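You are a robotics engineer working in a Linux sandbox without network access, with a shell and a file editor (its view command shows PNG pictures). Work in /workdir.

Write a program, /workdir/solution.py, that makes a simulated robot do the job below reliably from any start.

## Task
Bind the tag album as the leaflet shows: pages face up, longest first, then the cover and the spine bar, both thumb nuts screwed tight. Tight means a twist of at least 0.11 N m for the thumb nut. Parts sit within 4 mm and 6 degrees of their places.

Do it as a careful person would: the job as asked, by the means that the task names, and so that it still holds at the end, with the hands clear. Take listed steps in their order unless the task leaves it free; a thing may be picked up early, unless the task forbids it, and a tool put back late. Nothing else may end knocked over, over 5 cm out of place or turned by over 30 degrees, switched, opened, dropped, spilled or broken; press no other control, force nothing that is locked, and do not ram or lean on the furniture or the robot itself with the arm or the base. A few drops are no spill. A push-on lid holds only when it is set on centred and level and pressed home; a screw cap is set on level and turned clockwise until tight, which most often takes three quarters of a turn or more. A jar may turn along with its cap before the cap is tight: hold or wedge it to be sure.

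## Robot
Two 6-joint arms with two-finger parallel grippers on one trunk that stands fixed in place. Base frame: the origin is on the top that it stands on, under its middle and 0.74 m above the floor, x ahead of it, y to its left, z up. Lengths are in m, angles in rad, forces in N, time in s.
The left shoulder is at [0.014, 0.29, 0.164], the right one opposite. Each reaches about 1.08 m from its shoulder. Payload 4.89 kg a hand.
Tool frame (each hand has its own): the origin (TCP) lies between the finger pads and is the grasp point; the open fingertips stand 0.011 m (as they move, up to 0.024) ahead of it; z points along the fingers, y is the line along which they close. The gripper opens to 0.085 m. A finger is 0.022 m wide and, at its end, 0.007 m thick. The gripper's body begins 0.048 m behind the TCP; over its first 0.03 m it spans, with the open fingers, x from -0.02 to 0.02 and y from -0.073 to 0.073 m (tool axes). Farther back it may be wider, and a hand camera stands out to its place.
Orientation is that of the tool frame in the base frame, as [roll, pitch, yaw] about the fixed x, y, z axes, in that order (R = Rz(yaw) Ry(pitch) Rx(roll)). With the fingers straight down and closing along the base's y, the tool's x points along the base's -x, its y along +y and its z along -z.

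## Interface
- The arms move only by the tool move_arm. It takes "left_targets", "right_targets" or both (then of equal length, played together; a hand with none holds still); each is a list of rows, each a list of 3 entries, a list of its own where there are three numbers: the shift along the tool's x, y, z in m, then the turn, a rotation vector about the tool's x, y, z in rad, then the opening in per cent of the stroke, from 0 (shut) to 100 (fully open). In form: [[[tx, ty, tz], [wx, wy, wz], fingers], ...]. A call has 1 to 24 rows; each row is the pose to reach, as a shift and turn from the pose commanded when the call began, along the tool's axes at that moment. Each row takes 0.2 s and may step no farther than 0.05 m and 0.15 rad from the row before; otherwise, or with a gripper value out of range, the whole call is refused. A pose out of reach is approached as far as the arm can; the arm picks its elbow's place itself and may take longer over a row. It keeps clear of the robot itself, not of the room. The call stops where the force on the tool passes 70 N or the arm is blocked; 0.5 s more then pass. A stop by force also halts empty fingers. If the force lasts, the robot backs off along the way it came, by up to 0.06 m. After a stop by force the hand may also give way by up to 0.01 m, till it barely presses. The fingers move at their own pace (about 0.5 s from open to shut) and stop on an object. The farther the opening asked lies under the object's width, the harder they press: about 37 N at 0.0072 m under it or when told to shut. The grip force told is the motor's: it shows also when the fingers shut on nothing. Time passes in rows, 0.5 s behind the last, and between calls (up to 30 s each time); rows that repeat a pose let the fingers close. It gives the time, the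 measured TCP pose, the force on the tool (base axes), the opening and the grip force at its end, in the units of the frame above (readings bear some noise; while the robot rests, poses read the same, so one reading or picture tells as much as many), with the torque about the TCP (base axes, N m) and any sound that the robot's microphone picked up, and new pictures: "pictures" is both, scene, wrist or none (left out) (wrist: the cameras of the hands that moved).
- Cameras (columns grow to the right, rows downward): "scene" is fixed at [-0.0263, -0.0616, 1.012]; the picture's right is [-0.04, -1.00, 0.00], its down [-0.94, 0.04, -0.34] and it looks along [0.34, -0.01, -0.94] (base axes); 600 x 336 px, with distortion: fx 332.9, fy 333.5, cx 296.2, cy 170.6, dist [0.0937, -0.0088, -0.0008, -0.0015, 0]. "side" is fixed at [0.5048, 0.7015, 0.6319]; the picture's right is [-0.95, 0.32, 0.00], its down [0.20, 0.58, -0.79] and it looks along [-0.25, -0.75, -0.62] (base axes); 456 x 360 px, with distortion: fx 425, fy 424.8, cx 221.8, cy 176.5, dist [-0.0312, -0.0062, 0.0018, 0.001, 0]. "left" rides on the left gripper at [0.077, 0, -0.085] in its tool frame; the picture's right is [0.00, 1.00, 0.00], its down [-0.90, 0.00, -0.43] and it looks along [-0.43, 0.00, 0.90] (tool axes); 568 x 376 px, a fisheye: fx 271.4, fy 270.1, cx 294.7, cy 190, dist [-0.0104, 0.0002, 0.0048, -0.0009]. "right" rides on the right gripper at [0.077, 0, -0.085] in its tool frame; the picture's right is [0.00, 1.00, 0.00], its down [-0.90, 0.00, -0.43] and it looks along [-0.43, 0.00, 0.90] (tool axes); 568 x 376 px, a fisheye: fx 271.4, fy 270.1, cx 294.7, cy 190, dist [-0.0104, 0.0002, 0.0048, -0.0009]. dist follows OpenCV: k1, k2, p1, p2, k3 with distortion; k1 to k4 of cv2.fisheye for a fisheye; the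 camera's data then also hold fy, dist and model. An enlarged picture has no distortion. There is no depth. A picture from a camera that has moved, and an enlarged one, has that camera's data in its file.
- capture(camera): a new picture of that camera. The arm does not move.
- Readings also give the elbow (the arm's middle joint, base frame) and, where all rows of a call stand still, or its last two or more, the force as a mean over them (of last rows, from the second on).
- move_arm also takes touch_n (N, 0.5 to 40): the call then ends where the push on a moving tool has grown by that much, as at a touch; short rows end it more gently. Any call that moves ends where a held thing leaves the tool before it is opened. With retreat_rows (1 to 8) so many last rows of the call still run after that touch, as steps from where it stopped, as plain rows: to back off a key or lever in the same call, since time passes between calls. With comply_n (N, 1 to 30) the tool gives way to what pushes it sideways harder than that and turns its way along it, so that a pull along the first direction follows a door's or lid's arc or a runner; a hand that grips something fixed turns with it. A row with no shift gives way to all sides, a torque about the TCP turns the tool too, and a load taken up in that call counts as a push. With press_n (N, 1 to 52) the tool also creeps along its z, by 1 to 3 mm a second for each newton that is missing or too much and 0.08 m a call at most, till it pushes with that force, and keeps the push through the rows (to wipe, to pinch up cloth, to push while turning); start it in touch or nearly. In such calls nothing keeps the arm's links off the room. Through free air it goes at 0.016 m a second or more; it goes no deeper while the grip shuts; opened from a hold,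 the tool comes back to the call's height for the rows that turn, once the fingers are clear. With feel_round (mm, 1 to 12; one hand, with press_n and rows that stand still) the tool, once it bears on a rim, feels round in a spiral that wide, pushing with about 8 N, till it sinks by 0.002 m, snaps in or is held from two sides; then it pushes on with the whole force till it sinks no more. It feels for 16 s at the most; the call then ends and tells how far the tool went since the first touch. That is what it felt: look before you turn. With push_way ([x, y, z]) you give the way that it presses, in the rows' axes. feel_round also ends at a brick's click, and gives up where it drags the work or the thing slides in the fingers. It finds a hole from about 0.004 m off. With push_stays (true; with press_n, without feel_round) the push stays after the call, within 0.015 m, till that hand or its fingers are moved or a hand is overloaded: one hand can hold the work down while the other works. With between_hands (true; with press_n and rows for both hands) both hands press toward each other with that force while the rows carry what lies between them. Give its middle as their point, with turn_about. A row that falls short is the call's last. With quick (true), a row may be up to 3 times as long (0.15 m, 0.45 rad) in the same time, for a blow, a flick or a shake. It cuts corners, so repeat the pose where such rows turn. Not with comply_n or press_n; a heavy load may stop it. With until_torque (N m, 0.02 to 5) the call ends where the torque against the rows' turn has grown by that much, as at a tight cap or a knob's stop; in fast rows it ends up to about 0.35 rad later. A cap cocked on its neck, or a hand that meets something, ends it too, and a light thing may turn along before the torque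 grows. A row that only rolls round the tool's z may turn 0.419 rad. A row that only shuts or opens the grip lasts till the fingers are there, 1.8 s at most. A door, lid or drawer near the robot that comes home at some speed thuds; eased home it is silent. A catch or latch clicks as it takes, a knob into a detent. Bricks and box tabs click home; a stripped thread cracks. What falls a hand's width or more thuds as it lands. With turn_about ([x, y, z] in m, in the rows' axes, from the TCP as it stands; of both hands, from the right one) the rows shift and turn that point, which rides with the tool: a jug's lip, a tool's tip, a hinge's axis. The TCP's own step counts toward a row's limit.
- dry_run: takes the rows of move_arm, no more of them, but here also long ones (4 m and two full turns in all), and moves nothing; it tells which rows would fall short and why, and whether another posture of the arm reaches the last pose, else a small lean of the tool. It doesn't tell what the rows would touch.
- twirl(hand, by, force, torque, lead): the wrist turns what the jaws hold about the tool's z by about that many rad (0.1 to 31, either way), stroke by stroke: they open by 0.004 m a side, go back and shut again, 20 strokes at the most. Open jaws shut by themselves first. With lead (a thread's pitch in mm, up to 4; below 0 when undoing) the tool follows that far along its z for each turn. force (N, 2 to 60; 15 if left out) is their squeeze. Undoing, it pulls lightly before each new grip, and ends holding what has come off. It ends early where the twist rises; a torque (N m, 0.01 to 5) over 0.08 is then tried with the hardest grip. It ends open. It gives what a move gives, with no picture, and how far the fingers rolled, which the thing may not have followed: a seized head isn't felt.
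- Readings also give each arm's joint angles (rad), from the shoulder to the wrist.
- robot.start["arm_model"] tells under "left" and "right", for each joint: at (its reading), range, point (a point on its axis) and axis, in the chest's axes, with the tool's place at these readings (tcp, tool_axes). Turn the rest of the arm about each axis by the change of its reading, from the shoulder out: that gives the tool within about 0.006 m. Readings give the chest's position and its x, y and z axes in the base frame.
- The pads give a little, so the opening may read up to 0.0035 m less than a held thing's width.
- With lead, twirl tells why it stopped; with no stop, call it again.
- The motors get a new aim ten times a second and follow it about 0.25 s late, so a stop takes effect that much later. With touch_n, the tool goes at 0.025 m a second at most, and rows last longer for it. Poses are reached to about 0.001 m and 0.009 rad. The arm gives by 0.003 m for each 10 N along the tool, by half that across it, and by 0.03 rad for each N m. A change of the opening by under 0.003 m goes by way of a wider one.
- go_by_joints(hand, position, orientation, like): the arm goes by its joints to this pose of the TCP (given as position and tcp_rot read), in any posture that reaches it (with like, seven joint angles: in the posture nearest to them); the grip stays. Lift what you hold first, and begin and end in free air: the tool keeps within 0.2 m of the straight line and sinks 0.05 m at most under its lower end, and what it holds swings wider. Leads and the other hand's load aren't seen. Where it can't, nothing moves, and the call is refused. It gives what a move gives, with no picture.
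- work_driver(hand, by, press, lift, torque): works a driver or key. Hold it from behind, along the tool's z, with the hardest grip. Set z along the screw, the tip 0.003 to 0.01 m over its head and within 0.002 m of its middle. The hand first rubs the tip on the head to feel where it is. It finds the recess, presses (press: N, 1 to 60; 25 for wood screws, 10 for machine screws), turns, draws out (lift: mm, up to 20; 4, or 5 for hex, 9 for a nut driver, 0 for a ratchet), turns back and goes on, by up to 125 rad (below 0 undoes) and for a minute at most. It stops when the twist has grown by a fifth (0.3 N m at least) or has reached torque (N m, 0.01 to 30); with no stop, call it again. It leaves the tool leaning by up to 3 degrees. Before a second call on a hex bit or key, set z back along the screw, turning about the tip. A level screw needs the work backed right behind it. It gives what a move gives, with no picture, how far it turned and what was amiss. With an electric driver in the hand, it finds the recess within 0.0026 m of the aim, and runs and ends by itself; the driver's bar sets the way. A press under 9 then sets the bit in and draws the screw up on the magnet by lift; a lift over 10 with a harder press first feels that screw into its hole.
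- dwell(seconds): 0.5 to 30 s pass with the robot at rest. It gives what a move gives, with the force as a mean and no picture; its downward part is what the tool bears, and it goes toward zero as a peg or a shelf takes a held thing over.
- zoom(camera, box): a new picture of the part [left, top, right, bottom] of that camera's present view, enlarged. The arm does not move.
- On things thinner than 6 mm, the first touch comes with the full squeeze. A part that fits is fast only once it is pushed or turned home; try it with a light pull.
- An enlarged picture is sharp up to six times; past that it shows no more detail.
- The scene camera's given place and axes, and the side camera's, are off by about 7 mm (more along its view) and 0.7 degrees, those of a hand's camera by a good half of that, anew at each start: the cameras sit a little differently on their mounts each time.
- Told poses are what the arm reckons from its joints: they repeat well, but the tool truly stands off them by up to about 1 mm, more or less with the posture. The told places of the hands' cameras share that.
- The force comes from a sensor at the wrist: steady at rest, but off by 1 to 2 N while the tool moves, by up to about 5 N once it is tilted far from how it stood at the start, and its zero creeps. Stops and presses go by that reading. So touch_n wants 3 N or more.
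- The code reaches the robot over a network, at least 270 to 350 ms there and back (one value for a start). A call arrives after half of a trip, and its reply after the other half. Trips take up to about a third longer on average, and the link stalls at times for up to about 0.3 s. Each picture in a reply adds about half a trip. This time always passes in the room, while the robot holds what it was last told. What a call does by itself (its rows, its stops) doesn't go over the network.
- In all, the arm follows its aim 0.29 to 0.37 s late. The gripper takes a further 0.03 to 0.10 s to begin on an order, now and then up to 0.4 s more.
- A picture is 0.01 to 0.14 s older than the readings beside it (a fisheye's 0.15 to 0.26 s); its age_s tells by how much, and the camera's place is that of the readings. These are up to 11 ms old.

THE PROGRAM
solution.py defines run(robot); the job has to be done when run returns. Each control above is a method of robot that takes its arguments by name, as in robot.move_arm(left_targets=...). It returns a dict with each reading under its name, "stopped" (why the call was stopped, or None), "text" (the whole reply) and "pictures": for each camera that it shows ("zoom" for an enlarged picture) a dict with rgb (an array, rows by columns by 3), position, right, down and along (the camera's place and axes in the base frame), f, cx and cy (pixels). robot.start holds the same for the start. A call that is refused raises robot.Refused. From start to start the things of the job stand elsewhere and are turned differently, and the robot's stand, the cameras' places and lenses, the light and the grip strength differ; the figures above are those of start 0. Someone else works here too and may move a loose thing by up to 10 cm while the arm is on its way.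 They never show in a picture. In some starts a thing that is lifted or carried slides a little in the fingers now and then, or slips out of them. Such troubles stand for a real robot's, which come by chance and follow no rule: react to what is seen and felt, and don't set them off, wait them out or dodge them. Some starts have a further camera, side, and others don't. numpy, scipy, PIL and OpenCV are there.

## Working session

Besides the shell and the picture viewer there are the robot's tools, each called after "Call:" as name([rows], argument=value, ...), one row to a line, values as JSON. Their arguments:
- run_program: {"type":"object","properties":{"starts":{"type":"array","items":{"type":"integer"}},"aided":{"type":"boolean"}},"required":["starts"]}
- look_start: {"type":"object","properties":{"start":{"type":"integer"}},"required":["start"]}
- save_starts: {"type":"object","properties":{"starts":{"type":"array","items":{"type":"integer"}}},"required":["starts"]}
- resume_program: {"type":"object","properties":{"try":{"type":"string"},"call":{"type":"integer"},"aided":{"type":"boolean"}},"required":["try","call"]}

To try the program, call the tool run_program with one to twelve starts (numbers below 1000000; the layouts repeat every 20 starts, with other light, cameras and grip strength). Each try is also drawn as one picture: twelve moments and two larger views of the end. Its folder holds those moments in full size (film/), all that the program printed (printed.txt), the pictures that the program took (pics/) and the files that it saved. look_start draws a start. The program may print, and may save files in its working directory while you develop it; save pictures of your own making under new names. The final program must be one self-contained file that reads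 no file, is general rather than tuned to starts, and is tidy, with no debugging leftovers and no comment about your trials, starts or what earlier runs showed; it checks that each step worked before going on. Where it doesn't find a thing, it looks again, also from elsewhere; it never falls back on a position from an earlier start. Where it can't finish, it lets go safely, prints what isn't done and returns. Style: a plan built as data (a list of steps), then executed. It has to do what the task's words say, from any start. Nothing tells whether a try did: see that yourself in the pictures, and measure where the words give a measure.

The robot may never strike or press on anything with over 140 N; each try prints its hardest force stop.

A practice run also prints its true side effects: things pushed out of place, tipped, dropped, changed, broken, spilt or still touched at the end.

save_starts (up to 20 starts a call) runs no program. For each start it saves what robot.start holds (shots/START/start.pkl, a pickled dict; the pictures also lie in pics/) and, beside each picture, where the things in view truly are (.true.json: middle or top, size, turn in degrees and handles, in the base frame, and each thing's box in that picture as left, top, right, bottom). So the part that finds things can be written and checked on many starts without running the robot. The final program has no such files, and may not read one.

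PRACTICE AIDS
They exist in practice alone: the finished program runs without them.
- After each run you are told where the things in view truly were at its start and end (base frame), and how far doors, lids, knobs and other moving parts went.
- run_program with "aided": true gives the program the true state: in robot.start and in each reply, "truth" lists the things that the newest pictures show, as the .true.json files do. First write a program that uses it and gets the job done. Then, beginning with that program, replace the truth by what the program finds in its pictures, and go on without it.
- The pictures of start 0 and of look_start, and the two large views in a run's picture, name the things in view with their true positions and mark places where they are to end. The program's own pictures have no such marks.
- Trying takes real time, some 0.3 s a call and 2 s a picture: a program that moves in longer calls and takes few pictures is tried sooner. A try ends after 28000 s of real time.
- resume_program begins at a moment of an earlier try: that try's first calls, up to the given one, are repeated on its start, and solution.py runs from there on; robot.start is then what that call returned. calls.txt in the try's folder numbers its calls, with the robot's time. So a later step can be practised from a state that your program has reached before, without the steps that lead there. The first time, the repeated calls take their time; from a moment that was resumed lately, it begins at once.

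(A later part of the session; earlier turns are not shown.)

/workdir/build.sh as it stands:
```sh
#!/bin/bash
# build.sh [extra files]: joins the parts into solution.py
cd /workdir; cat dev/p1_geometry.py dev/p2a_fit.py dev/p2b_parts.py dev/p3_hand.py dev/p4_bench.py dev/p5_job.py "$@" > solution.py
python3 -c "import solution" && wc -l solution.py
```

Call:
resume_program(try="042_start15200", call=323)

```text
start 15200: the program ran to its end; ended at 670 s after 10 calls; force stops 0; side effects: none; picture: runs/045_start15200/film.png
truly, at the start (base frame, m): album page middle [0.205, -0.17, 0.019], turned -90.0 degrees; album page middle [0.305, 0.26, 0.019], turned -90.0 degrees; album page middle [0.405, -0.17, 0.019], turned -90.0 degrees; album page middle [0.205, 0.26, 0.019], turned -90.0 degrees; album page middle [0.305, -0.17, 0.019], turned -90.0 degrees; album page middle [0.405, 0.26, 0.019], turned -90.0 degrees; album cover middle [0.39, 0.045, 0.019], turned -90.0 degrees; spine bar middle [0.195, 0.095, 0.019], turned 0.0 degrees; thumb nut middle [0.057, 0.08, 0.007], turned 95.0 degrees; thumb nut middle [0.221, -0.05, 0.015], turned 7.0 degrees; tag album leaflet middle [0.57, 0.045, 0.133], turned -90.0 degrees; orange paper pad middle [0.585, -0.47, 0.013], turned -89.0 degrees; green paper pad middle [0.585, -0.3, 0.008], turned -90.0 degrees; tag album board middle [0.305, 0.045, 0.009], turned -90.0 degrees; album back middle [0.275, 0.045, 0.031], turned -90.0 degrees; white paper pad middle [0.585, 0.39, 0.015], turned -91.0 degrees
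truly, at the end (base frame, m): album page middle [0.276, 0.05, 0.016], turned -90.0 degrees; album page middle [0.275, 0.055, 0.02], turned -90.0 degrees; album page middle [0.276, 0.061, 0.024], turned -90.0 degrees; album page middle [0.276, 0.066, 0.028], turned -90.0 degrees; album page middle [0.276, 0.07, 0.032], turned -90.0 degrees; album page middle [0.277, 0.076, 0.036], turned -89.0 degrees; album cover middle [0.276, 0.08, 0.04], turned -89.0 degrees; spine bar middle [0.275, 0.118, 0.044], turned -89.0 degrees; thumb nut middle [0.12, 0.143, 0.007], turned 100.0 degrees; thumb nut middle [0.294, 0.118, 0.053], turned 4.0 degrees; album back middle [0.275, 0.045, 0.031], turned -90.0 degrees; tag album board middle [0.305, 0.045, 0.009], turned -90.0 degrees; tag album leaflet middle [0.57, 0.045, 0.133], turned -90.0 degrees
start [0.0798 0.1131 0.0542] [-122.   139.7] 0 clock: 653.5 left_position: [0.4508, 0.2002, 0.5491] left_tcp_rot: [3.14, -0.004, 3.138] left_ft_force: [0.1, 0.1, -0.8]
backed [0.0899 0.1286 0.0756] [-122.   139.8] 5 clock: 656.7 left_position: [0.4508, 0.2002, 0.5491] left_tcp_rot: [3.14, -0.004, 3.138] left_ft_force: [0.6, -0.4, -1.0
up [0.0899 0.1286 0.0755] [-122.   139.7] 5 clock: 657.9 left_position: [0.4508, 0.2002, 0.5491] left_tcp_rot: [3.14, -0.004, 3.138] left_ft_force: [0.5, -0.5, -0.9
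trouble the right hand did not get to [0.09  0.129 0.095]: out of reach
after retreat [0.2753 0.0627 0.0948] [ 89.8 179.7] 1 clock: 668.5 left_position: [0.4508, 0.2002, 0.5491] left_tcp_rot: [3.14, -0.004, 3.138] left_ft_force: [0.1, -0.1, -0.8
arrived [0.275  0.0627 0.0948] [ 89.9 179.6] 3 clock: 669.9 left_position: [0.4508, 0.2002, 0.5491] left_tcp_rot: [3.14, -0.004, 3.138] left_ft_force: [0.1, -0.5, -0.9
```

```bash
cd /workdir && ./build.sh && awk 'length>120' solution.py; cp solution.py keep/solution_046.py; grep -nE "open\(|pickle|debug|truth|import " solution.py; python3 -m pyflakes solution.py 2>/dev/null
```

```text
1683 solution.py
8:from dataclasses import dataclass
9:from functools import cached_property
10:from itertools import chain, product
12:import cv2
13:import numpy as np
14:from scipy.optimize import least_squares
15:from scipy.spatial.transform import Rotation
```

Call:
run_program(starts=[17000,17109,17217,17315,17410,17506,17601,17703,17808,17912,18014,18119])

```text
start 17000: the program ran to its end; ended at 891 s after 391 calls; force stops 0; side effects: none; picture: runs/046_start17000/film.png
truly, at the start (base frame, m): album page middle [0.205, -0.17, 0.019], turned -90.0 degrees; album page middle [0.305, 0.26, 0.019], turned -90.0 degrees; album page middle [0.405, -0.17, 0.019], turned -90.0 degrees; album page middle [0.205, 0.26, 0.019], turned -90.0 degrees; album page middle [0.305, -0.17, 0.019], turned -90.0 degrees; album page middle [0.405, 0.26, 0.019], turned -90.0 degrees; album cover middle [0.39, 0.045, 0.019], turned -90.0 degrees; spine bar middle [0.195, 0.095, 0.019], turned 0.0 degrees; thumb nut middle [0.057, 0.08, 0.007], turned 95.0 degrees; thumb nut middle [0.221, -0.05, 0.015], turned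 7.0 degrees; tag album leaflet middle [0.57, 0.045, 0.133], turned -90.0 degrees; green paper pad middle [0.585, -0.3, 0.008], turned -89.0 degrees; orange paper pad middle [0.585, -0.47, 0.013], turned -89.0 degrees; tag album board middle [0.305, 0.045, 0.009], turned -90.0 degrees; white paper pad middle [0.585, 0.39, 0.015], turned -91.0 degrees; album back middle [0.275, 0.045, 0.031], turned -90.0 degrees
truly, at the end (base frame, m): album page middle [0.275, 0.051, 0.016], turned -90.0 degrees; album page middle [0.275, 0.056, 0.02], turned -90.0 degrees; album page middle [0.275, 0.061, 0.024], turned -90.0 degrees; album page middle [0.275, 0.066, 0.028], turned -91.0 degrees; album page middle [0.275, 0.071, 0.032], turned -91.0 degrees; album page middle [0.275, 0.076, 0.036], turned -91.0 degrees; album cover middle [0.275, 0.081, 0.04], turned -91.0 degrees; spine bar middle [0.276, 0.119, 0.044], turned -90.0 degrees; thumb nut middle [0.257, 0.119, 0.053], turned -51.0 degrees; thumb nut middle [0.293, 0.119, 0.053], turned -9.0 degrees; green paper pad middle [0.585, -0.3, 0.008], turned -89.0 degrees; tag album leaflet middle [0.57, 0.045, 0.133], turned -90.0 degrees; tag album board middle [0.305, 0.045, 0.009], turned -90.0 degrees; album back middle [0.275, 0.046, 0.031], turned -90.0 degrees; orange paper pad middle [0.585, -0.47, 0.013], turned -89.0 degrees
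done: make room for one hand to work
done: calibrate the right hand's camera
done: find the parts
done: measure the back with the right hand
done: calibrate the left hand's camera
done: measure the back with the left hand
done: put page 1 on the posts
done: put page 2 on the posts
done: put page 3 on the posts
done: put page 4 on the posts
done: put page 5 on the posts
done: put page 6 on the posts
done: put the cover on
done: put the spine bar on
done: screw the first nut tight
trouble (screw the second nut tight): the part slipped out of the fingers
done: screw the second nut tight
done: check the first nut again
done: take the hand away

start 17109: the program ran to its end; ended at 879 s after 411 calls; force stops 0; side effects: none; picture: runs/046_start17109/film.png
truly, at the start (base frame, m): album page middle [0.205, -0.17, 0.019], turned -90.0 degrees; album page middle [0.305, 0.26, 0.019], turned -90.0 degrees; album page middle [0.405, -0.17, 0.019], turned -90.0 degrees; album page middle [0.205, 0.26, 0.019], turned -90.0 degrees; album page middle [0.305, -0.17, 0.019], turned -90.0 degrees; album page middle [0.405, 0.26, 0.019], turned -90.0 degrees; album cover middle [0.39, 0.045, 0.019], turned -90.0 degrees; spine bar middle [0.195, 0.095, 0.019], turned 0.0 degrees; thumb nut middle [0.248, 0.166, 0.015], turned -37.0 degrees; thumb nut middle [0.089, 0.009, 0.007], turned -154.0 degrees; tag album leaflet middle [0.572, 0.029, 0.133], turned -90.0 degrees; green paper pad middle [0.585, -0.3, 0.008], turned -90.0 degrees; tag album board middle [0.305, 0.045, 0.009], turned -90.0 degrees; white paper pad middle [0.585, 0.39, 0.015], turned -91.0 degrees; album back middle [0.275, 0.045, 0.031], turned -90.0 degrees; orange paper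 pad middle [0.585, -0.47, 0.013], turned -89.0 degrees
truly, at the end (base frame, m): album page middle [0.276, 0.05, 0.016], turned -90.0 degrees; album page middle [0.276, 0.055, 0.02], turned -90.0 degrees; album page middle [0.276, 0.06, 0.024], turned -90.0 degrees; album page middle [0.276, 0.065, 0.028], turned -90.0 degrees; album page middle [0.276, 0.07, 0.032], turned -90.0 degrees; album page middle [0.276, 0.075, 0.036], turned -90.0 degrees; album cover middle [0.276, 0.08, 0.04], turned -89.0 degrees; spine bar middle [0.276, 0.118, 0.044], turned -89.0 degrees; thumb nut middle [0.294, 0.118, 0.053], turned -77.0 degrees; thumb nut middle [0.258, 0.118, 0.053], turned -70.0 degrees; tag album leaflet middle [0.572, 0.029, 0.133], turned -90.0 degrees; green paper pad middle [0.585, -0.3, 0.008], turned -90.0 degrees; tag album board middle [0.305, 0.045, 0.009], turned -90.0 degrees; album back middle [0.275, 0.045, 0.031], turned -90.0 degrees; orange paper pad middle [0.585, -0.47, 0.013], turned -89.0 degrees
done: make room for one hand to work
done: calibrate the right hand's camera
done: find the parts
done: measure the back with the right hand
done: calibrate the left hand's camera
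done: measure the back with the left hand
done: put page 1 on the posts
done: put page 2 on the posts
done: put page 3 on the posts
done: put page 4 on the posts
done: put page 5 on the posts
done: put page 6 on the posts
done: put the cover on
done: put the spine bar on
done: screw the first nut tight
done: screw the second nut tight
done: check the first nut again
done: take the hand away

start 17217: the program ran to its end; ended at 939 s after 431 calls; force stops 0; side effects: none; picture: runs/046_start17217/film.png
truly, at the start (base frame, m): album page middle [0.255, -0.22, 0.019], turned -90.0 degrees; album page middle [0.355, 0.21, 0.019], turned -90.0 degrees; album page middle [0.455, -0.22, 0.019], turned -90.0 degrees; album page middle [0.255, 0.21, 0.019], turned -90.0 degrees; album page middle [0.355, -0.22, 0.019], turned -90.0 degrees; album page middle [0.455, 0.21, 0.019], turned -90.0 degrees; album cover middle [0.44, -0.005, 0.019], turned -90.0 degrees; spine bar middle [0.245, 0.045, 0.019], turned 0.0 degrees; thumb nut middle [0.096, -0.005, 0.007], turned -20.0 degrees; thumb nut middle [0.087, 0.062, 0.007], turned -108.0 degrees; tag album leaflet middle [0.62, -0.005, 0.133], turned -90.0 degrees; tag album board middle [0.355, -0.005, 0.009], turned -90.0 degrees; album back middle [0.325, -0.005, 0.031], turned -90.0 degrees; green paper pad middle [0.635, -0.35, 0.008], turned -89.0 degrees; orange paper pad middle [0.635, -0.52, 0.013], turned -89.0 degrees; white paper pad middle [0.635, 0.34, 0.015], turned -91.0 degrees
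truly, at the end (base frame, m): album page middle [0.327, 0.001, 0.016], turned -90.0 degrees; album page middle [0.326, 0.006, 0.02], turned -90.0 degrees; album page middle [0.327, 0.011, 0.024], turned -90.0 degrees; album page middle [0.326, 0.016, 0.028], turned -90.0 degrees; album page middle [0.326, 0.021, 0.032], turned -90.0 degrees; album page middle [0.326, 0.026, 0.036], turned -90.0 degrees; album cover middle [0.327, 0.031, 0.04], turned -90.0 degrees; spine bar middle [0.326, 0.069, 0.044], turned -90.0 degrees; thumb nut middle [0.344, 0.069, 0.053], turned -135.0 degrees; thumb nut middle [0.308, 0.069, 0.053], turned 126.0 degrees; tag album board middle [0.355, -0.005, 0.009], turned -90.0 degrees; album back middle [0.326, -0.004, 0.031], turned -90.0 degrees; tag album leaflet middle [0.62, -0.005, 0.133], turned -90.0 degrees; green paper pad middle [0.635, -0.35, 0.008], turned -89.0 degrees
done: make room for one hand to work
done: calibrate the right hand's camera
done: find the parts
done: measure the back with the right hand
done: calibrate the left hand's camera
done: measure the back with the left hand
done: put page 1 on the posts
done: put page 2 on the posts
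done: put page 3 on the posts
done: put page 4 on the posts
done: put page 5 on the posts
done: put page 6 on the posts
done: put the cover on
done: put the spine bar on
done: screw the first nut tight
done: screw the second nut tight
done: check the first nut again
done: take the hand away

start 17315: the program ran to its end; ended at 985 s after 481 calls; force stops 0; side effects: none; picture: runs/046_start17315/film.png
truly, at the start (base frame, m): album page middle [0.205, -0.12, 0.019], turned -90.0 degrees; album page middle [0.305, 0.31, 0.019], turned -90.0 degrees; album page middle [0.405, -0.12, 0.019], turned -90.0 degrees; album page middle [0.205, 0.31, 0.019], turned -90.0 degrees; album page middle [0.305, -0.12, 0.019], turned -90.0 degrees; album page middle [0.405, 0.31, 0.019], turned -90.0 degrees; album cover middle [0.39, 0.095, 0.019], turned -90.0 degrees; spine bar middle [0.195, 0.145, 0.019], turned 0.0 degrees; thumb nut middle [0.131, 0.177, 0.009], turned -131.0 degrees; thumb nut middle [0.095, 0.105, 0.007], turned 31.0 degrees; tag album leaflet middle [0.57, 0.095, 0.133], turned -90.0 degrees; green paper pad middle [0.585, -0.25, 0.008], turned -90.0 degrees; orange paper pad middle [0.585, -0.42, 0.013], turned -89.0 degrees; white paper pad middle [0.585, 0.44, 0.015], turned -91.0 degrees; tag album board middle [0.305, 0.095, 0.009], turned -90.0 degrees; album back middle [0.275, 0.095, 0.031], turned -90.0 degrees
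truly, at the end (base frame, m): album page middle [0.276, 0.1, 0.016], turned -90.0 degrees; album page middle [0.276, 0.106, 0.02], turned -90.0 degrees; album page middle [0.275, 0.111, 0.024], turned -90.0 degrees; album page middle [0.276, 0.116, 0.028], turned -90.0 degrees; album page middle [0.276, 0.121, 0.032], turned -90.0 degrees; album page middle [0.276, 0.126, 0.036], turned -89.0 degrees; album cover middle [0.276, 0.131, 0.04], turned -89.0 degrees; spine bar middle [0.276, 0.169, 0.044], turned -90.0 degrees; thumb nut middle [0.258, 0.169, 0.053], turned 52.0 degrees; thumb nut middle [0.294, 0.168, 0.053], turned -4.0 degrees; green paper pad middle [0.585, -0.25, 0.008], turned -90.0 degrees; tag album leaflet middle [0.57, 0.095, 0.133], turned -90.0 degrees; orange paper pad middle [0.585, -0.42, 0.013], turned -89.0 degrees; tag album board middle [0.305, 0.095, 0.009], turned -90.0 degrees; album back middle [0.275, 0.096, 0.031], turned -90.0 degrees
done: make room for one hand to work
done: calibrate the right hand's camera
done: find the parts
done: measure the back with the right hand
done: calibrate the left hand's camera
done: measure the back with the left hand
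done: put page 1 on the posts
done: put page 2 on the posts
done: put page 3 on the posts
done: put page 4 on the posts
done: put page 5 on the posts
done: put page 6 on the posts
done: put the cover on
done: put the spine bar on
done: screw the first nut tight
done: screw the second nut tight
done: check the first nut again
done: take the hand away

start 17410: the program ran to its end; ended at 953 s after 450 calls; force stops 0; side effects: none; picture: runs/046_start17410/film.png
truly, at the start (base frame, m): album page middle [0.255, -0.12, 0.019], turned -90.0 degrees; album page middle [0.355, 0.31, 0.019], turned -90.0 degrees; album page middle [0.455, -0.12, 0.019], turned -90.0 degrees; album page middle [0.255, 0.31, 0.019], turned -90.0 degrees; album page middle [0.355, -0.12, 0.019], turned -90.0 degrees; album page middle [0.455, 0.31, 0.019], turned -90.0 degrees; album cover middle [0.44, 0.095, 0.019], turned -90.0 degrees; spine bar middle [0.245, 0.145, 0.019], turned 0.0 degrees; thumb nut middle [0.444, 0.225, 0.015], turned -48.0 degrees; thumb nut middle [0.182, 0.174, 0.009], turned -95.0 degrees; green paper pad middle [0.635, -0.25, 0.008], turned -90.0 degrees; tag album leaflet middle [0.62, 0.095, 0.133], turned -90.0 degrees; orange paper pad middle [0.635, -0.42, 0.013], turned -89.0 degrees; tag album board middle [0.355, 0.095, 0.009], turned -90.0 degrees; album back middle [0.325, 0.095, 0.031], turned -90.0 degrees; white paper pad middle [0.635, 0.44, 0.015], turned -91.0 degrees
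truly, at the end (base frame, m): album page middle [0.326, 0.1, 0.016], turned -90.0 degrees; album page middle [0.326, 0.105, 0.02], turned -90.0 degrees; album page middle [0.325, 0.11, 0.024], turned -90.0 degrees; album page middle [0.326, 0.115, 0.028], turned -90.0 degrees; album page middle [0.325, 0.12, 0.032], turned -90.0 degrees; album page middle [0.325, 0.125, 0.036], turned -90.0 degrees; album cover middle [0.325, 0.13, 0.04], turned -90.0 degrees; spine bar middle [0.325, 0.167, 0.044], turned -90.0 degrees; thumb nut middle [0.307, 0.167, 0.053], turned -98.0 degrees; thumb nut middle [0.343, 0.167, 0.053], turned 158.0 degrees; green paper pad middle [0.635, -0.25, 0.008], turned -90.0 degrees; tag album board middle [0.355, 0.095, 0.009], turned -90.0 degrees; album back middle [0.324, 0.094, 0.031], turned -90.0 degrees; tag album leaflet middle [0.62, 0.095, 0.133], turned -90.0 degrees; orange paper pad middle [0.635, -0.42, 0.013], turned -89.0 degrees
done: make room for one hand to work
done: calibrate the right hand's camera
done: find the parts
done: measure the back with the right hand
done: calibrate the left hand's camera
done: measure the back with the left hand
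done: put page 1 on the posts
done: put page 2 on the posts
done: put page 3 on the posts
done: put page 4 on the posts
done: put page 5 on the posts
done: put page 6 on the posts
done: put the cover on
done: put the spine bar on
done: screw the first nut tight
done: screw the second nut tight
done: check the first nut again
done: take the hand away

start 17506: the program ran to its end; ended at 864 s after 388 calls; force stops 0; side effects: none; picture: runs/046_start17506/film.png
truly, at the start (base frame, m): album page middle [0.255, -0.12, 0.019], turned -90.0 degrees; album page middle [0.355, 0.31, 0.019], turned -90.0 degrees; album page middle [0.455, -0.12, 0.019], turned -90.0 degrees; album page middle [0.255, 0.31, 0.019], turned -90.0 degrees; album page middle [0.355, -0.12, 0.019], turned -90.0 degrees; album page middle [0.455, 0.31, 0.019], turned -90.0 degrees; album cover middle [0.44, 0.095, 0.019], turned -90.0 degrees; spine bar middle [0.245, 0.145, 0.019], turned 0.0 degrees; thumb nut middle [0.156, 0.169, 0.007], turned -85.0 degrees; thumb nut middle [0.185, -0.011, 0.01], turned -40.0 degrees; tag album leaflet middle [0.62, 0.095, 0.133], turned -90.0 degrees; green paper pad middle [0.635, -0.25, 0.008], turned -90.0 degrees; orange paper pad middle [0.635, -0.42, 0.013], turned -89.0 degrees; tag album board middle [0.355, 0.095, 0.009], turned -90.0 degrees; album back middle [0.325, 0.095, 0.031], turned -90.0 degrees; white paper pad middle [0.635, 0.44, 0.015], turned -91.0 degrees
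truly, at the end (base frame, m): album page middle [0.326, 0.101, 0.016], turned -90.0 degrees; album page middle [0.325, 0.106, 0.02], turned -90.0 degrees; album page middle [0.326, 0.111, 0.024], turned -90.0 degrees; album page middle [0.325, 0.116, 0.028], turned -90.0 degrees; album page middle [0.325, 0.121, 0.032], turned -90.0 degrees; album page middle [0.325, 0.126, 0.036], turned -90.0 degrees; album cover middle [0.325, 0.13, 0.04], turned -90.0 degrees; spine bar middle [0.326, 0.168, 0.044], turned -90.0 degrees; thumb nut middle [0.308, 0.169, 0.053], turned -125.0 degrees; thumb nut middle [0.344, 0.169, 0.053], turned 42.0 degrees; green paper pad middle [0.635, -0.25, 0.008], turned -90.0 degrees; tag album board middle [0.355, 0.095, 0.009], turned -90.0 degrees; album back middle [0.325, 0.096, 0.031], turned -90.0 degrees; tag album leaflet middle [0.62, 0.095, 0.133], turned -90.0 degrees; orange paper pad middle [0.635, -0.42, 0.013], turned -89.0 degrees
done: make room for one hand to work
done: calibrate the right hand's camera
done: find the parts
done: measure the back with the right hand
done: calibrate the left hand's camera
done: measure the back with the left hand
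done: put page 1 on the posts
done: put page 2 on the posts
done: put page 3 on the posts
done: put page 4 on the posts
done: put page 5 on the posts
done: put page 6 on the posts
done: put the cover on
done: put the spine bar on
done: screw the first nut tight
done: screw the second nut tight
done: check the first nut again
done: take the hand away

start 17601: the program ran to its end; ended at 938 s after 415 calls; force stops 0; side effects: none; picture: runs/046_start17601/film.png
truly, at the start (base frame, m): album page middle [0.255, -0.12, 0.019], turned -90.0 degrees; album page middle [0.355, 0.31, 0.019], turned -90.0 degrees; album page middle [0.455, -0.12, 0.019], turned -90.0 degrees; album page middle [0.255, 0.31, 0.019], turned -90.0 degrees; album page middle [0.355, -0.12, 0.019], turned -90.0 degrees; album page middle [0.455, 0.31, 0.019], turned -90.0 degrees; album cover middle [0.44, 0.095, 0.019], turned -90.0 degrees; spine bar middle [0.245, 0.145, 0.019], turned 0.0 degrees; thumb nut middle [0.134, -0.035, 0.007], turned 129.0 degrees; thumb nut middle [0.161, -0.108, 0.007], turned -83.0 degrees; tag album leaflet middle [0.62, 0.095, 0.133], turned -90.0 degrees; green paper pad middle [0.635, -0.25, 0.008], turned -90.0 degrees; orange paper pad middle [0.635, -0.42, 0.013], turned -89.0 degrees; tag album board middle [0.355, 0.095, 0.009], turned -90.0 degrees; album back middle [0.325, 0.095, 0.031], turned -90.0 degrees; white paper pad middle [0.635, 0.44, 0.015], turned -91.0 degrees
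truly, at the end (base frame, m): album page middle [0.325, 0.1, 0.016], turned -90.0 degrees; album page middle [0.325, 0.105, 0.02], turned -90.0 degrees; album page middle [0.325, 0.11, 0.024], turned -90.0 degrees; album page middle [0.325, 0.115, 0.028], turned -90.0 degrees; album page middle [0.326, 0.12, 0.032], turned -89.0 degrees; album page middle [0.326, 0.125, 0.036], turned -89.0 degrees; album cover middle [0.326, 0.13, 0.04], turned -89.0 degrees; spine bar middle [0.325, 0.167, 0.044], turned -90.0 degrees; thumb nut middle [0.307, 0.168, 0.053], turned -158.0 degrees; thumb nut middle [0.343, 0.168, 0.053], turned -68.0 degrees; green paper pad middle [0.635, -0.25, 0.008], turned -90.0 degrees; tag album board middle [0.355, 0.095, 0.009], turned -90.0 degrees; album back middle [0.325, 0.095, 0.031], turned -90.0 degrees; tag album leaflet middle [0.62, 0.095, 0.133], turned -90.0 degrees; orange paper pad middle [0.635, -0.42, 0.013], turned -89.0 degrees
done: make room for one hand to work
done: calibrate the right hand's camera
done: find the parts
done: measure the back with the right hand
done: calibrate the left hand's camera
done: measure the back with the left hand
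done: put page 1 on the posts
done: put page 2 on the posts
done: put page 3 on the posts
done: put page 4 on the posts
done: put page 5 on the posts
done: put page 6 on the posts
done: put the cover on
done: put the spine bar on
done: screw the first nut tight
done: screw the second nut tight
done: check the first nut again
done: take the hand away

start 17703: the program ran to its end; ended at 928 s after 407 calls; force stops 0; side effects: none; picture: runs/046_start17703/film.png
truly, at the start (base frame, m): album page middle [0.255, -0.12, 0.019], turned -90.0 degrees; album page middle [0.355, 0.31, 0.019], turned -90.0 degrees; album page middle [0.455, -0.12, 0.019], turned -90.0 degrees; album page middle [0.255, 0.31, 0.019], turned -90.0 degrees; album page middle [0.355, -0.12, 0.019], turned -90.0 degrees; album page middle [0.455, 0.31, 0.019], turned -90.0 degrees; album cover middle [0.44, 0.095, 0.019], turned -90.0 degrees; spine bar middle [0.245, 0.145, 0.019], turned 0.0 degrees; thumb nut middle [0.382, 0.074, 0.015], turned -52.0 degrees; thumb nut middle [0.166, 0.039, 0.007], turned 175.0 degrees; tag album leaflet middle [0.62, 0.095, 0.133], turned -90.0 degrees; green paper pad middle [0.635, -0.25, 0.008], turned -90.0 degrees; orange paper pad middle [0.635, -0.42, 0.013], turned -89.0 degrees; white paper pad middle [0.635, 0.44, 0.015], turned -91.0 degrees; tag album board middle [0.355, 0.095, 0.009], turned -90.0 degrees; album back middle [0.325, 0.095, 0.031], turned -90.0 degrees
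truly, at the end (base frame, m): album page middle [0.326, 0.1, 0.016], turned -90.0 degrees; album page middle [0.326, 0.105, 0.02], turned -90.0 degrees; album page middle [0.326, 0.11, 0.024], turned -90.0 degrees; album page middle [0.326, 0.115, 0.028], turned -90.0 degrees; album page middle [0.326, 0.12, 0.032], turned -90.0 degrees; album page middle [0.326, 0.125, 0.036], turned -90.0 degrees; album cover middle [0.326, 0.129, 0.04], turned -90.0 degrees; spine bar middle [0.325, 0.167, 0.044], turned -90.0 degrees; thumb nut middle [0.308, 0.168, 0.053], turned -100.0 degrees; thumb nut middle [0.344, 0.167, 0.053], turned 135.0 degrees; green paper pad middle [0.635, -0.25, 0.008], turned -90.0 degrees; tag album board middle [0.355, 0.095, 0.009], turned -90.0 degrees; album back middle [0.325, 0.095, 0.031], turned -90.0 degrees; tag album leaflet middle [0.62, 0.095, 0.133], turned -90.0 degrees; orange paper pad middle [0.635, -0.42, 0.013], turned -89.0 degrees
done: make room for one hand to work
done: calibrate the right hand's camera
done: find the parts
done: measure the back with the right hand
done: calibrate the left hand's camera
done: measure the back with the left hand
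done: put page 1 on the posts
done: put page 2 on the posts
done: put page 3 on the posts
done: put page 4 on the posts
done: put page 5 on the posts
done: put page 6 on the posts
done: put the cover on
done: put the spine bar on
done: screw the first nut tight
done: screw the second nut tight
done: check the first nut again
done: take the hand away

start 17808: the program ran to its end; ended at 911 s after 382 calls; force stops 0; side effects: none; picture: runs/046_start17808/film.png
truly, at the start (base frame, m): album page middle [0.255, -0.12, 0.019], turned -90.0 degrees; album page middle [0.355, 0.31, 0.019], turned -90.0 degrees; album page middle [0.455, -0.12, 0.019], turned -90.0 degrees; album page middle [0.255, 0.31, 0.019], turned -90.0 degrees; album page middle [0.355, -0.12, 0.019], turned -90.0 degrees; album page middle [0.455, 0.31, 0.019], turned -90.0 degrees; album cover middle [0.44, 0.095, 0.019], turned -90.0 degrees; spine bar middle [0.245, 0.145, 0.019], turned 0.0 degrees; thumb nut middle [0.124, 0.032, 0.007], turned -7.0 degrees; thumb nut middle [0.226, 0.091, 0.015], turned -8.0 degrees; green paper pad middle [0.635, -0.25, 0.008], turned -90.0 degrees; tag album leaflet middle [0.62, 0.095, 0.133], turned -90.0 degrees; orange paper pad middle [0.635, -0.42, 0.013], turned -89.0 degrees; tag album board middle [0.355, 0.095, 0.009], turned -90.0 degrees; album back middle [0.325, 0.095, 0.031], turned -90.0 degrees; white paper pad middle [0.635, 0.44, 0.015], turned -91.0 degrees
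truly, at the end (base frame, m): album page middle [0.325, 0.099, 0.016], turned -90.0 degrees; album page middle [0.325, 0.105, 0.02], turned -90.0 degrees; album page middle [0.326, 0.11, 0.024], turned -90.0 degrees; album page middle [0.324, 0.114, 0.028], turned -90.0 degrees; album page middle [0.324, 0.12, 0.032], turned -90.0 degrees; album page middle [0.324, 0.125, 0.036], turned -90.0 degrees; album cover middle [0.325, 0.13, 0.04], turned -90.0 degrees; spine bar middle [0.324, 0.167, 0.044], turned -90.0 degrees; thumb nut middle [0.343, 0.167, 0.053], turned 53.0 degrees; thumb nut middle [0.307, 0.167, 0.053], turned -49.0 degrees; green paper pad middle [0.635, -0.25, 0.008], turned -90.0 degrees; tag album board middle [0.355, 0.095, 0.009], turned -90.0 degrees; album back middle [0.325, 0.094, 0.031], turned -90.0 degrees; tag album leaflet middle [0.62, 0.095, 0.133], turned -90.0 degrees; orange paper pad middle [0.635, -0.42, 0.013], turned -89.0 degrees
done: make room for one hand to work
done: calibrate the right hand's camera
done: find the parts
done: measure the back with the right hand
done: calibrate the left hand's camera
done: measure the back with the left hand
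done: put page 1 on the posts
done: put page 2 on the posts
done: put page 3 on the posts
done: put page 4 on the posts
done: put page 5 on the posts
done: put page 6 on the posts
done: put the cover on
done: put the spine bar on
done: screw the first nut tight
done: screw the second nut tight
done: check the first nut again
done: take the hand away

start 17912: the program ran to its end; ended at 910 s after 390 calls; force stops 0; side effects: none; picture: runs/046_start17912/film.png
truly, at the start (base frame, m): album page middle [0.255, -0.12, 0.019], turned -90.0 degrees; album page middle [0.355, 0.31, 0.019], turned -90.0 degrees; album page middle [0.455, -0.12, 0.019], turned -90.0 degrees; album page middle [0.255, 0.31, 0.019], turned -90.0 degrees; album page middle [0.355, -0.12, 0.019], turned -90.0 degrees; album page middle [0.455, 0.31, 0.019], turned -90.0 degrees; album cover middle [0.44, 0.095, 0.019], turned -90.0 degrees; spine bar middle [0.245, 0.145, 0.019], turned 0.0 degrees; thumb nut middle [0.186, -0.164, 0.007], turned -58.0 degrees; thumb nut middle [0.157, 0.118, 0.007], turned -158.0 degrees; tag album leaflet middle [0.62, 0.095, 0.133], turned -90.0 degrees; green paper pad middle [0.635, -0.25, 0.008], turned -90.0 degrees; orange paper pad middle [0.635, -0.42, 0.013], turned -89.0 degrees; tag album board middle [0.355, 0.095, 0.009], turned -90.0 degrees; album back middle [0.325, 0.095, 0.031], turned -90.0 degrees; white paper pad middle [0.635, 0.44, 0.015], turned -91.0 degrees
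truly, at the end (base frame, m): album page middle [0.325, 0.099, 0.016], turned -90.0 degrees; album page middle [0.325, 0.104, 0.02], turned -90.0 degrees; album page middle [0.326, 0.11, 0.024], turned -90.0 degrees; album page middle [0.325, 0.114, 0.028], turned -90.0 degrees; album page middle [0.325, 0.12, 0.032], turned -91.0 degrees; album page middle [0.325, 0.124, 0.036], turned -91.0 degrees; album cover middle [0.325, 0.129, 0.04], turned -91.0 degrees; spine bar middle [0.325, 0.167, 0.044], turned -91.0 degrees; thumb nut middle [0.344, 0.167, 0.053], turned 15.0 degrees; thumb nut middle [0.308, 0.168, 0.053], turned 164.0 degrees; green paper pad middle [0.635, -0.25, 0.008], turned -90.0 degrees; tag album board middle [0.355, 0.095, 0.009], turned -90.0 degrees; album back middle [0.325, 0.094, 0.031], turned -90.0 degrees; tag album leaflet middle [0.62, 0.095, 0.133], turned -90.0 degrees; orange paper pad middle [0.635, -0.42, 0.013], turned -89.0 degrees
done: make room for one hand to work
done: calibrate the right hand's camera
done: find the parts
done: measure the back with the right hand
done: calibrate the left hand's camera
done: measure the back with the left hand
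done: put page 1 on the posts
done: put page 2 on the posts
done: put page 3 on the posts
done: put page 4 on the posts
done: put page 5 on the posts
done: put page 6 on the posts
done: put the cover on
done: put the spine bar on
done: screw the first nut tight
done: screw the second nut tight
done: check the first nut again
done: take the hand away

start 18014: the program ran to its end; ended at 875 s after 383 calls; force stops 0; side effects: none; picture: runs/046_start18014/film.png
truly, at the start (base frame, m): album page middle [0.255, -0.12, 0.019], turned -90.0 degrees; album page middle [0.355, 0.31, 0.019], turned -90.0 degrees; album page middle [0.455, -0.12, 0.019], turned -90.0 degrees; album page middle [0.255, 0.31, 0.019], turned -90.0 degrees; album page middle [0.355, -0.12, 0.019], turned -90.0 degrees; album page middle [0.455, 0.31, 0.019], turned -90.0 degrees; album cover middle [0.44, 0.095, 0.019], turned -90.0 degrees; spine bar middle [0.245, 0.145, 0.019], turned 0.0 degrees; thumb nut middle [0.208, 0.131, 0.015], turned -175.0 degrees; thumb nut middle [0.223, -0.014, 0.015], turned -153.0 degrees; tag album leaflet middle [0.62, 0.095, 0.133], turned -90.0 degrees; green paper pad middle [0.635, -0.25, 0.008], turned -90.0 degrees; orange paper pad middle [0.635, -0.42, 0.013], turned -89.0 degrees; white paper pad middle [0.635, 0.44, 0.015], turned -91.0 degrees; tag album board middle [0.355, 0.095, 0.009], turned -90.0 degrees; blue paper pad middle [0.635, 0.61, 0.011], turned -91.0 degrees
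truly, at the end (base frame, m): album page middle [0.327, 0.1, 0.016], turned -89.0 degrees; album page middle [0.326, 0.106, 0.02], turned -89.0 degrees; album page middle [0.327, 0.11, 0.024], turned -89.0 degrees; album page middle [0.328, 0.116, 0.028], turned -89.0 degrees; album page middle [0.327, 0.121, 0.032], turned -89.0 degrees; album page middle [0.327, 0.126, 0.036], turned -89.0 degrees; album cover middle [0.327, 0.131, 0.04], turned -89.0 degrees; spine bar middle [0.326, 0.169, 0.044], turned -89.0 degrees; thumb nut middle [0.308, 0.169, 0.053], turned 118.0 degrees; thumb nut middle [0.344, 0.169, 0.053], turned -162.0 degrees; green paper pad middle [0.635, -0.25, 0.008], turned -90.0 degrees; tag album board middle [0.355, 0.095, 0.009], turned -90.0 degrees; album back middle [0.325, 0.096, 0.031], turned -90.0 degrees; tag album leaflet middle [0.62, 0.095, 0.133], turned -90.0 degrees; orange paper pad middle [0.635, -0.42, 0.013], turned -89.0 degrees
done: make room for one hand to work
done: calibrate the right hand's camera
done: find the parts
done: measure the back with the right hand
done: calibrate the left hand's camera
done: measure the back with the left hand
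done: put page 1 on the posts
done: put page 2 on the posts
done: put page 3 on the posts
done: put page 4 on the posts
done: put page 5 on the posts
done: put page 6 on the posts
done: put the cover on
done: put the spine bar on
done: screw the first nut tight
done: screw the second nut tight
done: check the first nut again
done: take the hand away

start 18119: the program ran to its end; ended at 880 s after 393 calls; force stops 0; side effects: none; picture: runs/046_start18119/film.png
truly, at the start (base frame, m): album page middle [0.255, -0.12, 0.019], turned -90.0 degrees; album page middle [0.355, 0.31, 0.019], turned -90.0 degrees; album page middle [0.455, -0.12, 0.019], turned -90.0 degrees; album page middle [0.255, 0.31, 0.019], turned -90.0 degrees; album page middle [0.355, -0.12, 0.019], turned -90.0 degrees; album page middle [0.455, 0.31, 0.019], turned -90.0 degrees; album cover middle [0.44, 0.095, 0.019], turned -90.0 degrees; spine bar middle [0.245, 0.145, 0.019], turned 0.0 degrees; thumb nut middle [0.349, -0.025, 0.015], turned 127.0 degrees; thumb nut middle [0.207, -0.009, 0.015], turned 91.0 degrees; tag album leaflet middle [0.62, 0.095, 0.133], turned -90.0 degrees; orange paper pad middle [0.635, -0.42, 0.013], turned -89.0 degrees; green paper pad middle [0.635, -0.25, 0.008], turned -89.0 degrees; tag album board middle [0.355, 0.095, 0.009], turned -90.0 degrees; album back middle [0.325, 0.095, 0.031], turned -90.0 degrees; white paper pad middle [0.635, 0.44, 0.015], turned -91.0 degrees
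truly, at the end (base frame, m): album page middle [0.327, 0.099, 0.016], turned -90.0 degrees; album page middle [0.326, 0.104, 0.02], turned -90.0 degrees; album page middle [0.326, 0.109, 0.024], turned -90.0 degrees; album page middle [0.326, 0.114, 0.028], turned -89.0 degrees; album page middle [0.326, 0.119, 0.032], turned -89.0 degrees; album page middle [0.327, 0.124, 0.036], turned -89.0 degrees; album cover middle [0.326, 0.129, 0.04], turned -89.0 degrees; spine bar middle [0.325, 0.167, 0.044], turned -89.0 degrees; thumb nut middle [0.344, 0.167, 0.053], turned 122.0 degrees; thumb nut middle [0.308, 0.167, 0.053], turned 58.0 degrees; green paper pad middle [0.635, -0.25, 0.008], turned -89.0 degrees; album back middle [0.325, 0.094, 0.031], turned -90.0 degrees; tag album board middle [0.355, 0.094, 0.009], turned -90.0 degrees; tag album leaflet middle [0.62, 0.095, 0.133], turned -90.0 degrees; orange paper pad middle [0.635, -0.42, 0.013], turned -89.0 degrees
done: make room for one hand to work
done: calibrate the right hand's camera
done: find the parts
done: measure the back with the right hand
done: calibrate the left hand's camera
done: measure the back with the left hand
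done: put page 1 on the posts
done: put page 2 on the posts
done: put page 3 on the posts
done: put page 4 on the posts
done: put page 5 on the posts
done: put page 6 on the posts
done: put the cover on
done: put the spine bar on
trouble (screw the first nut tight): the nut is no longer where it was
done: screw the first nut tight
done: screw the second nut tight
done: check the first nut again
done: take the hand away
```

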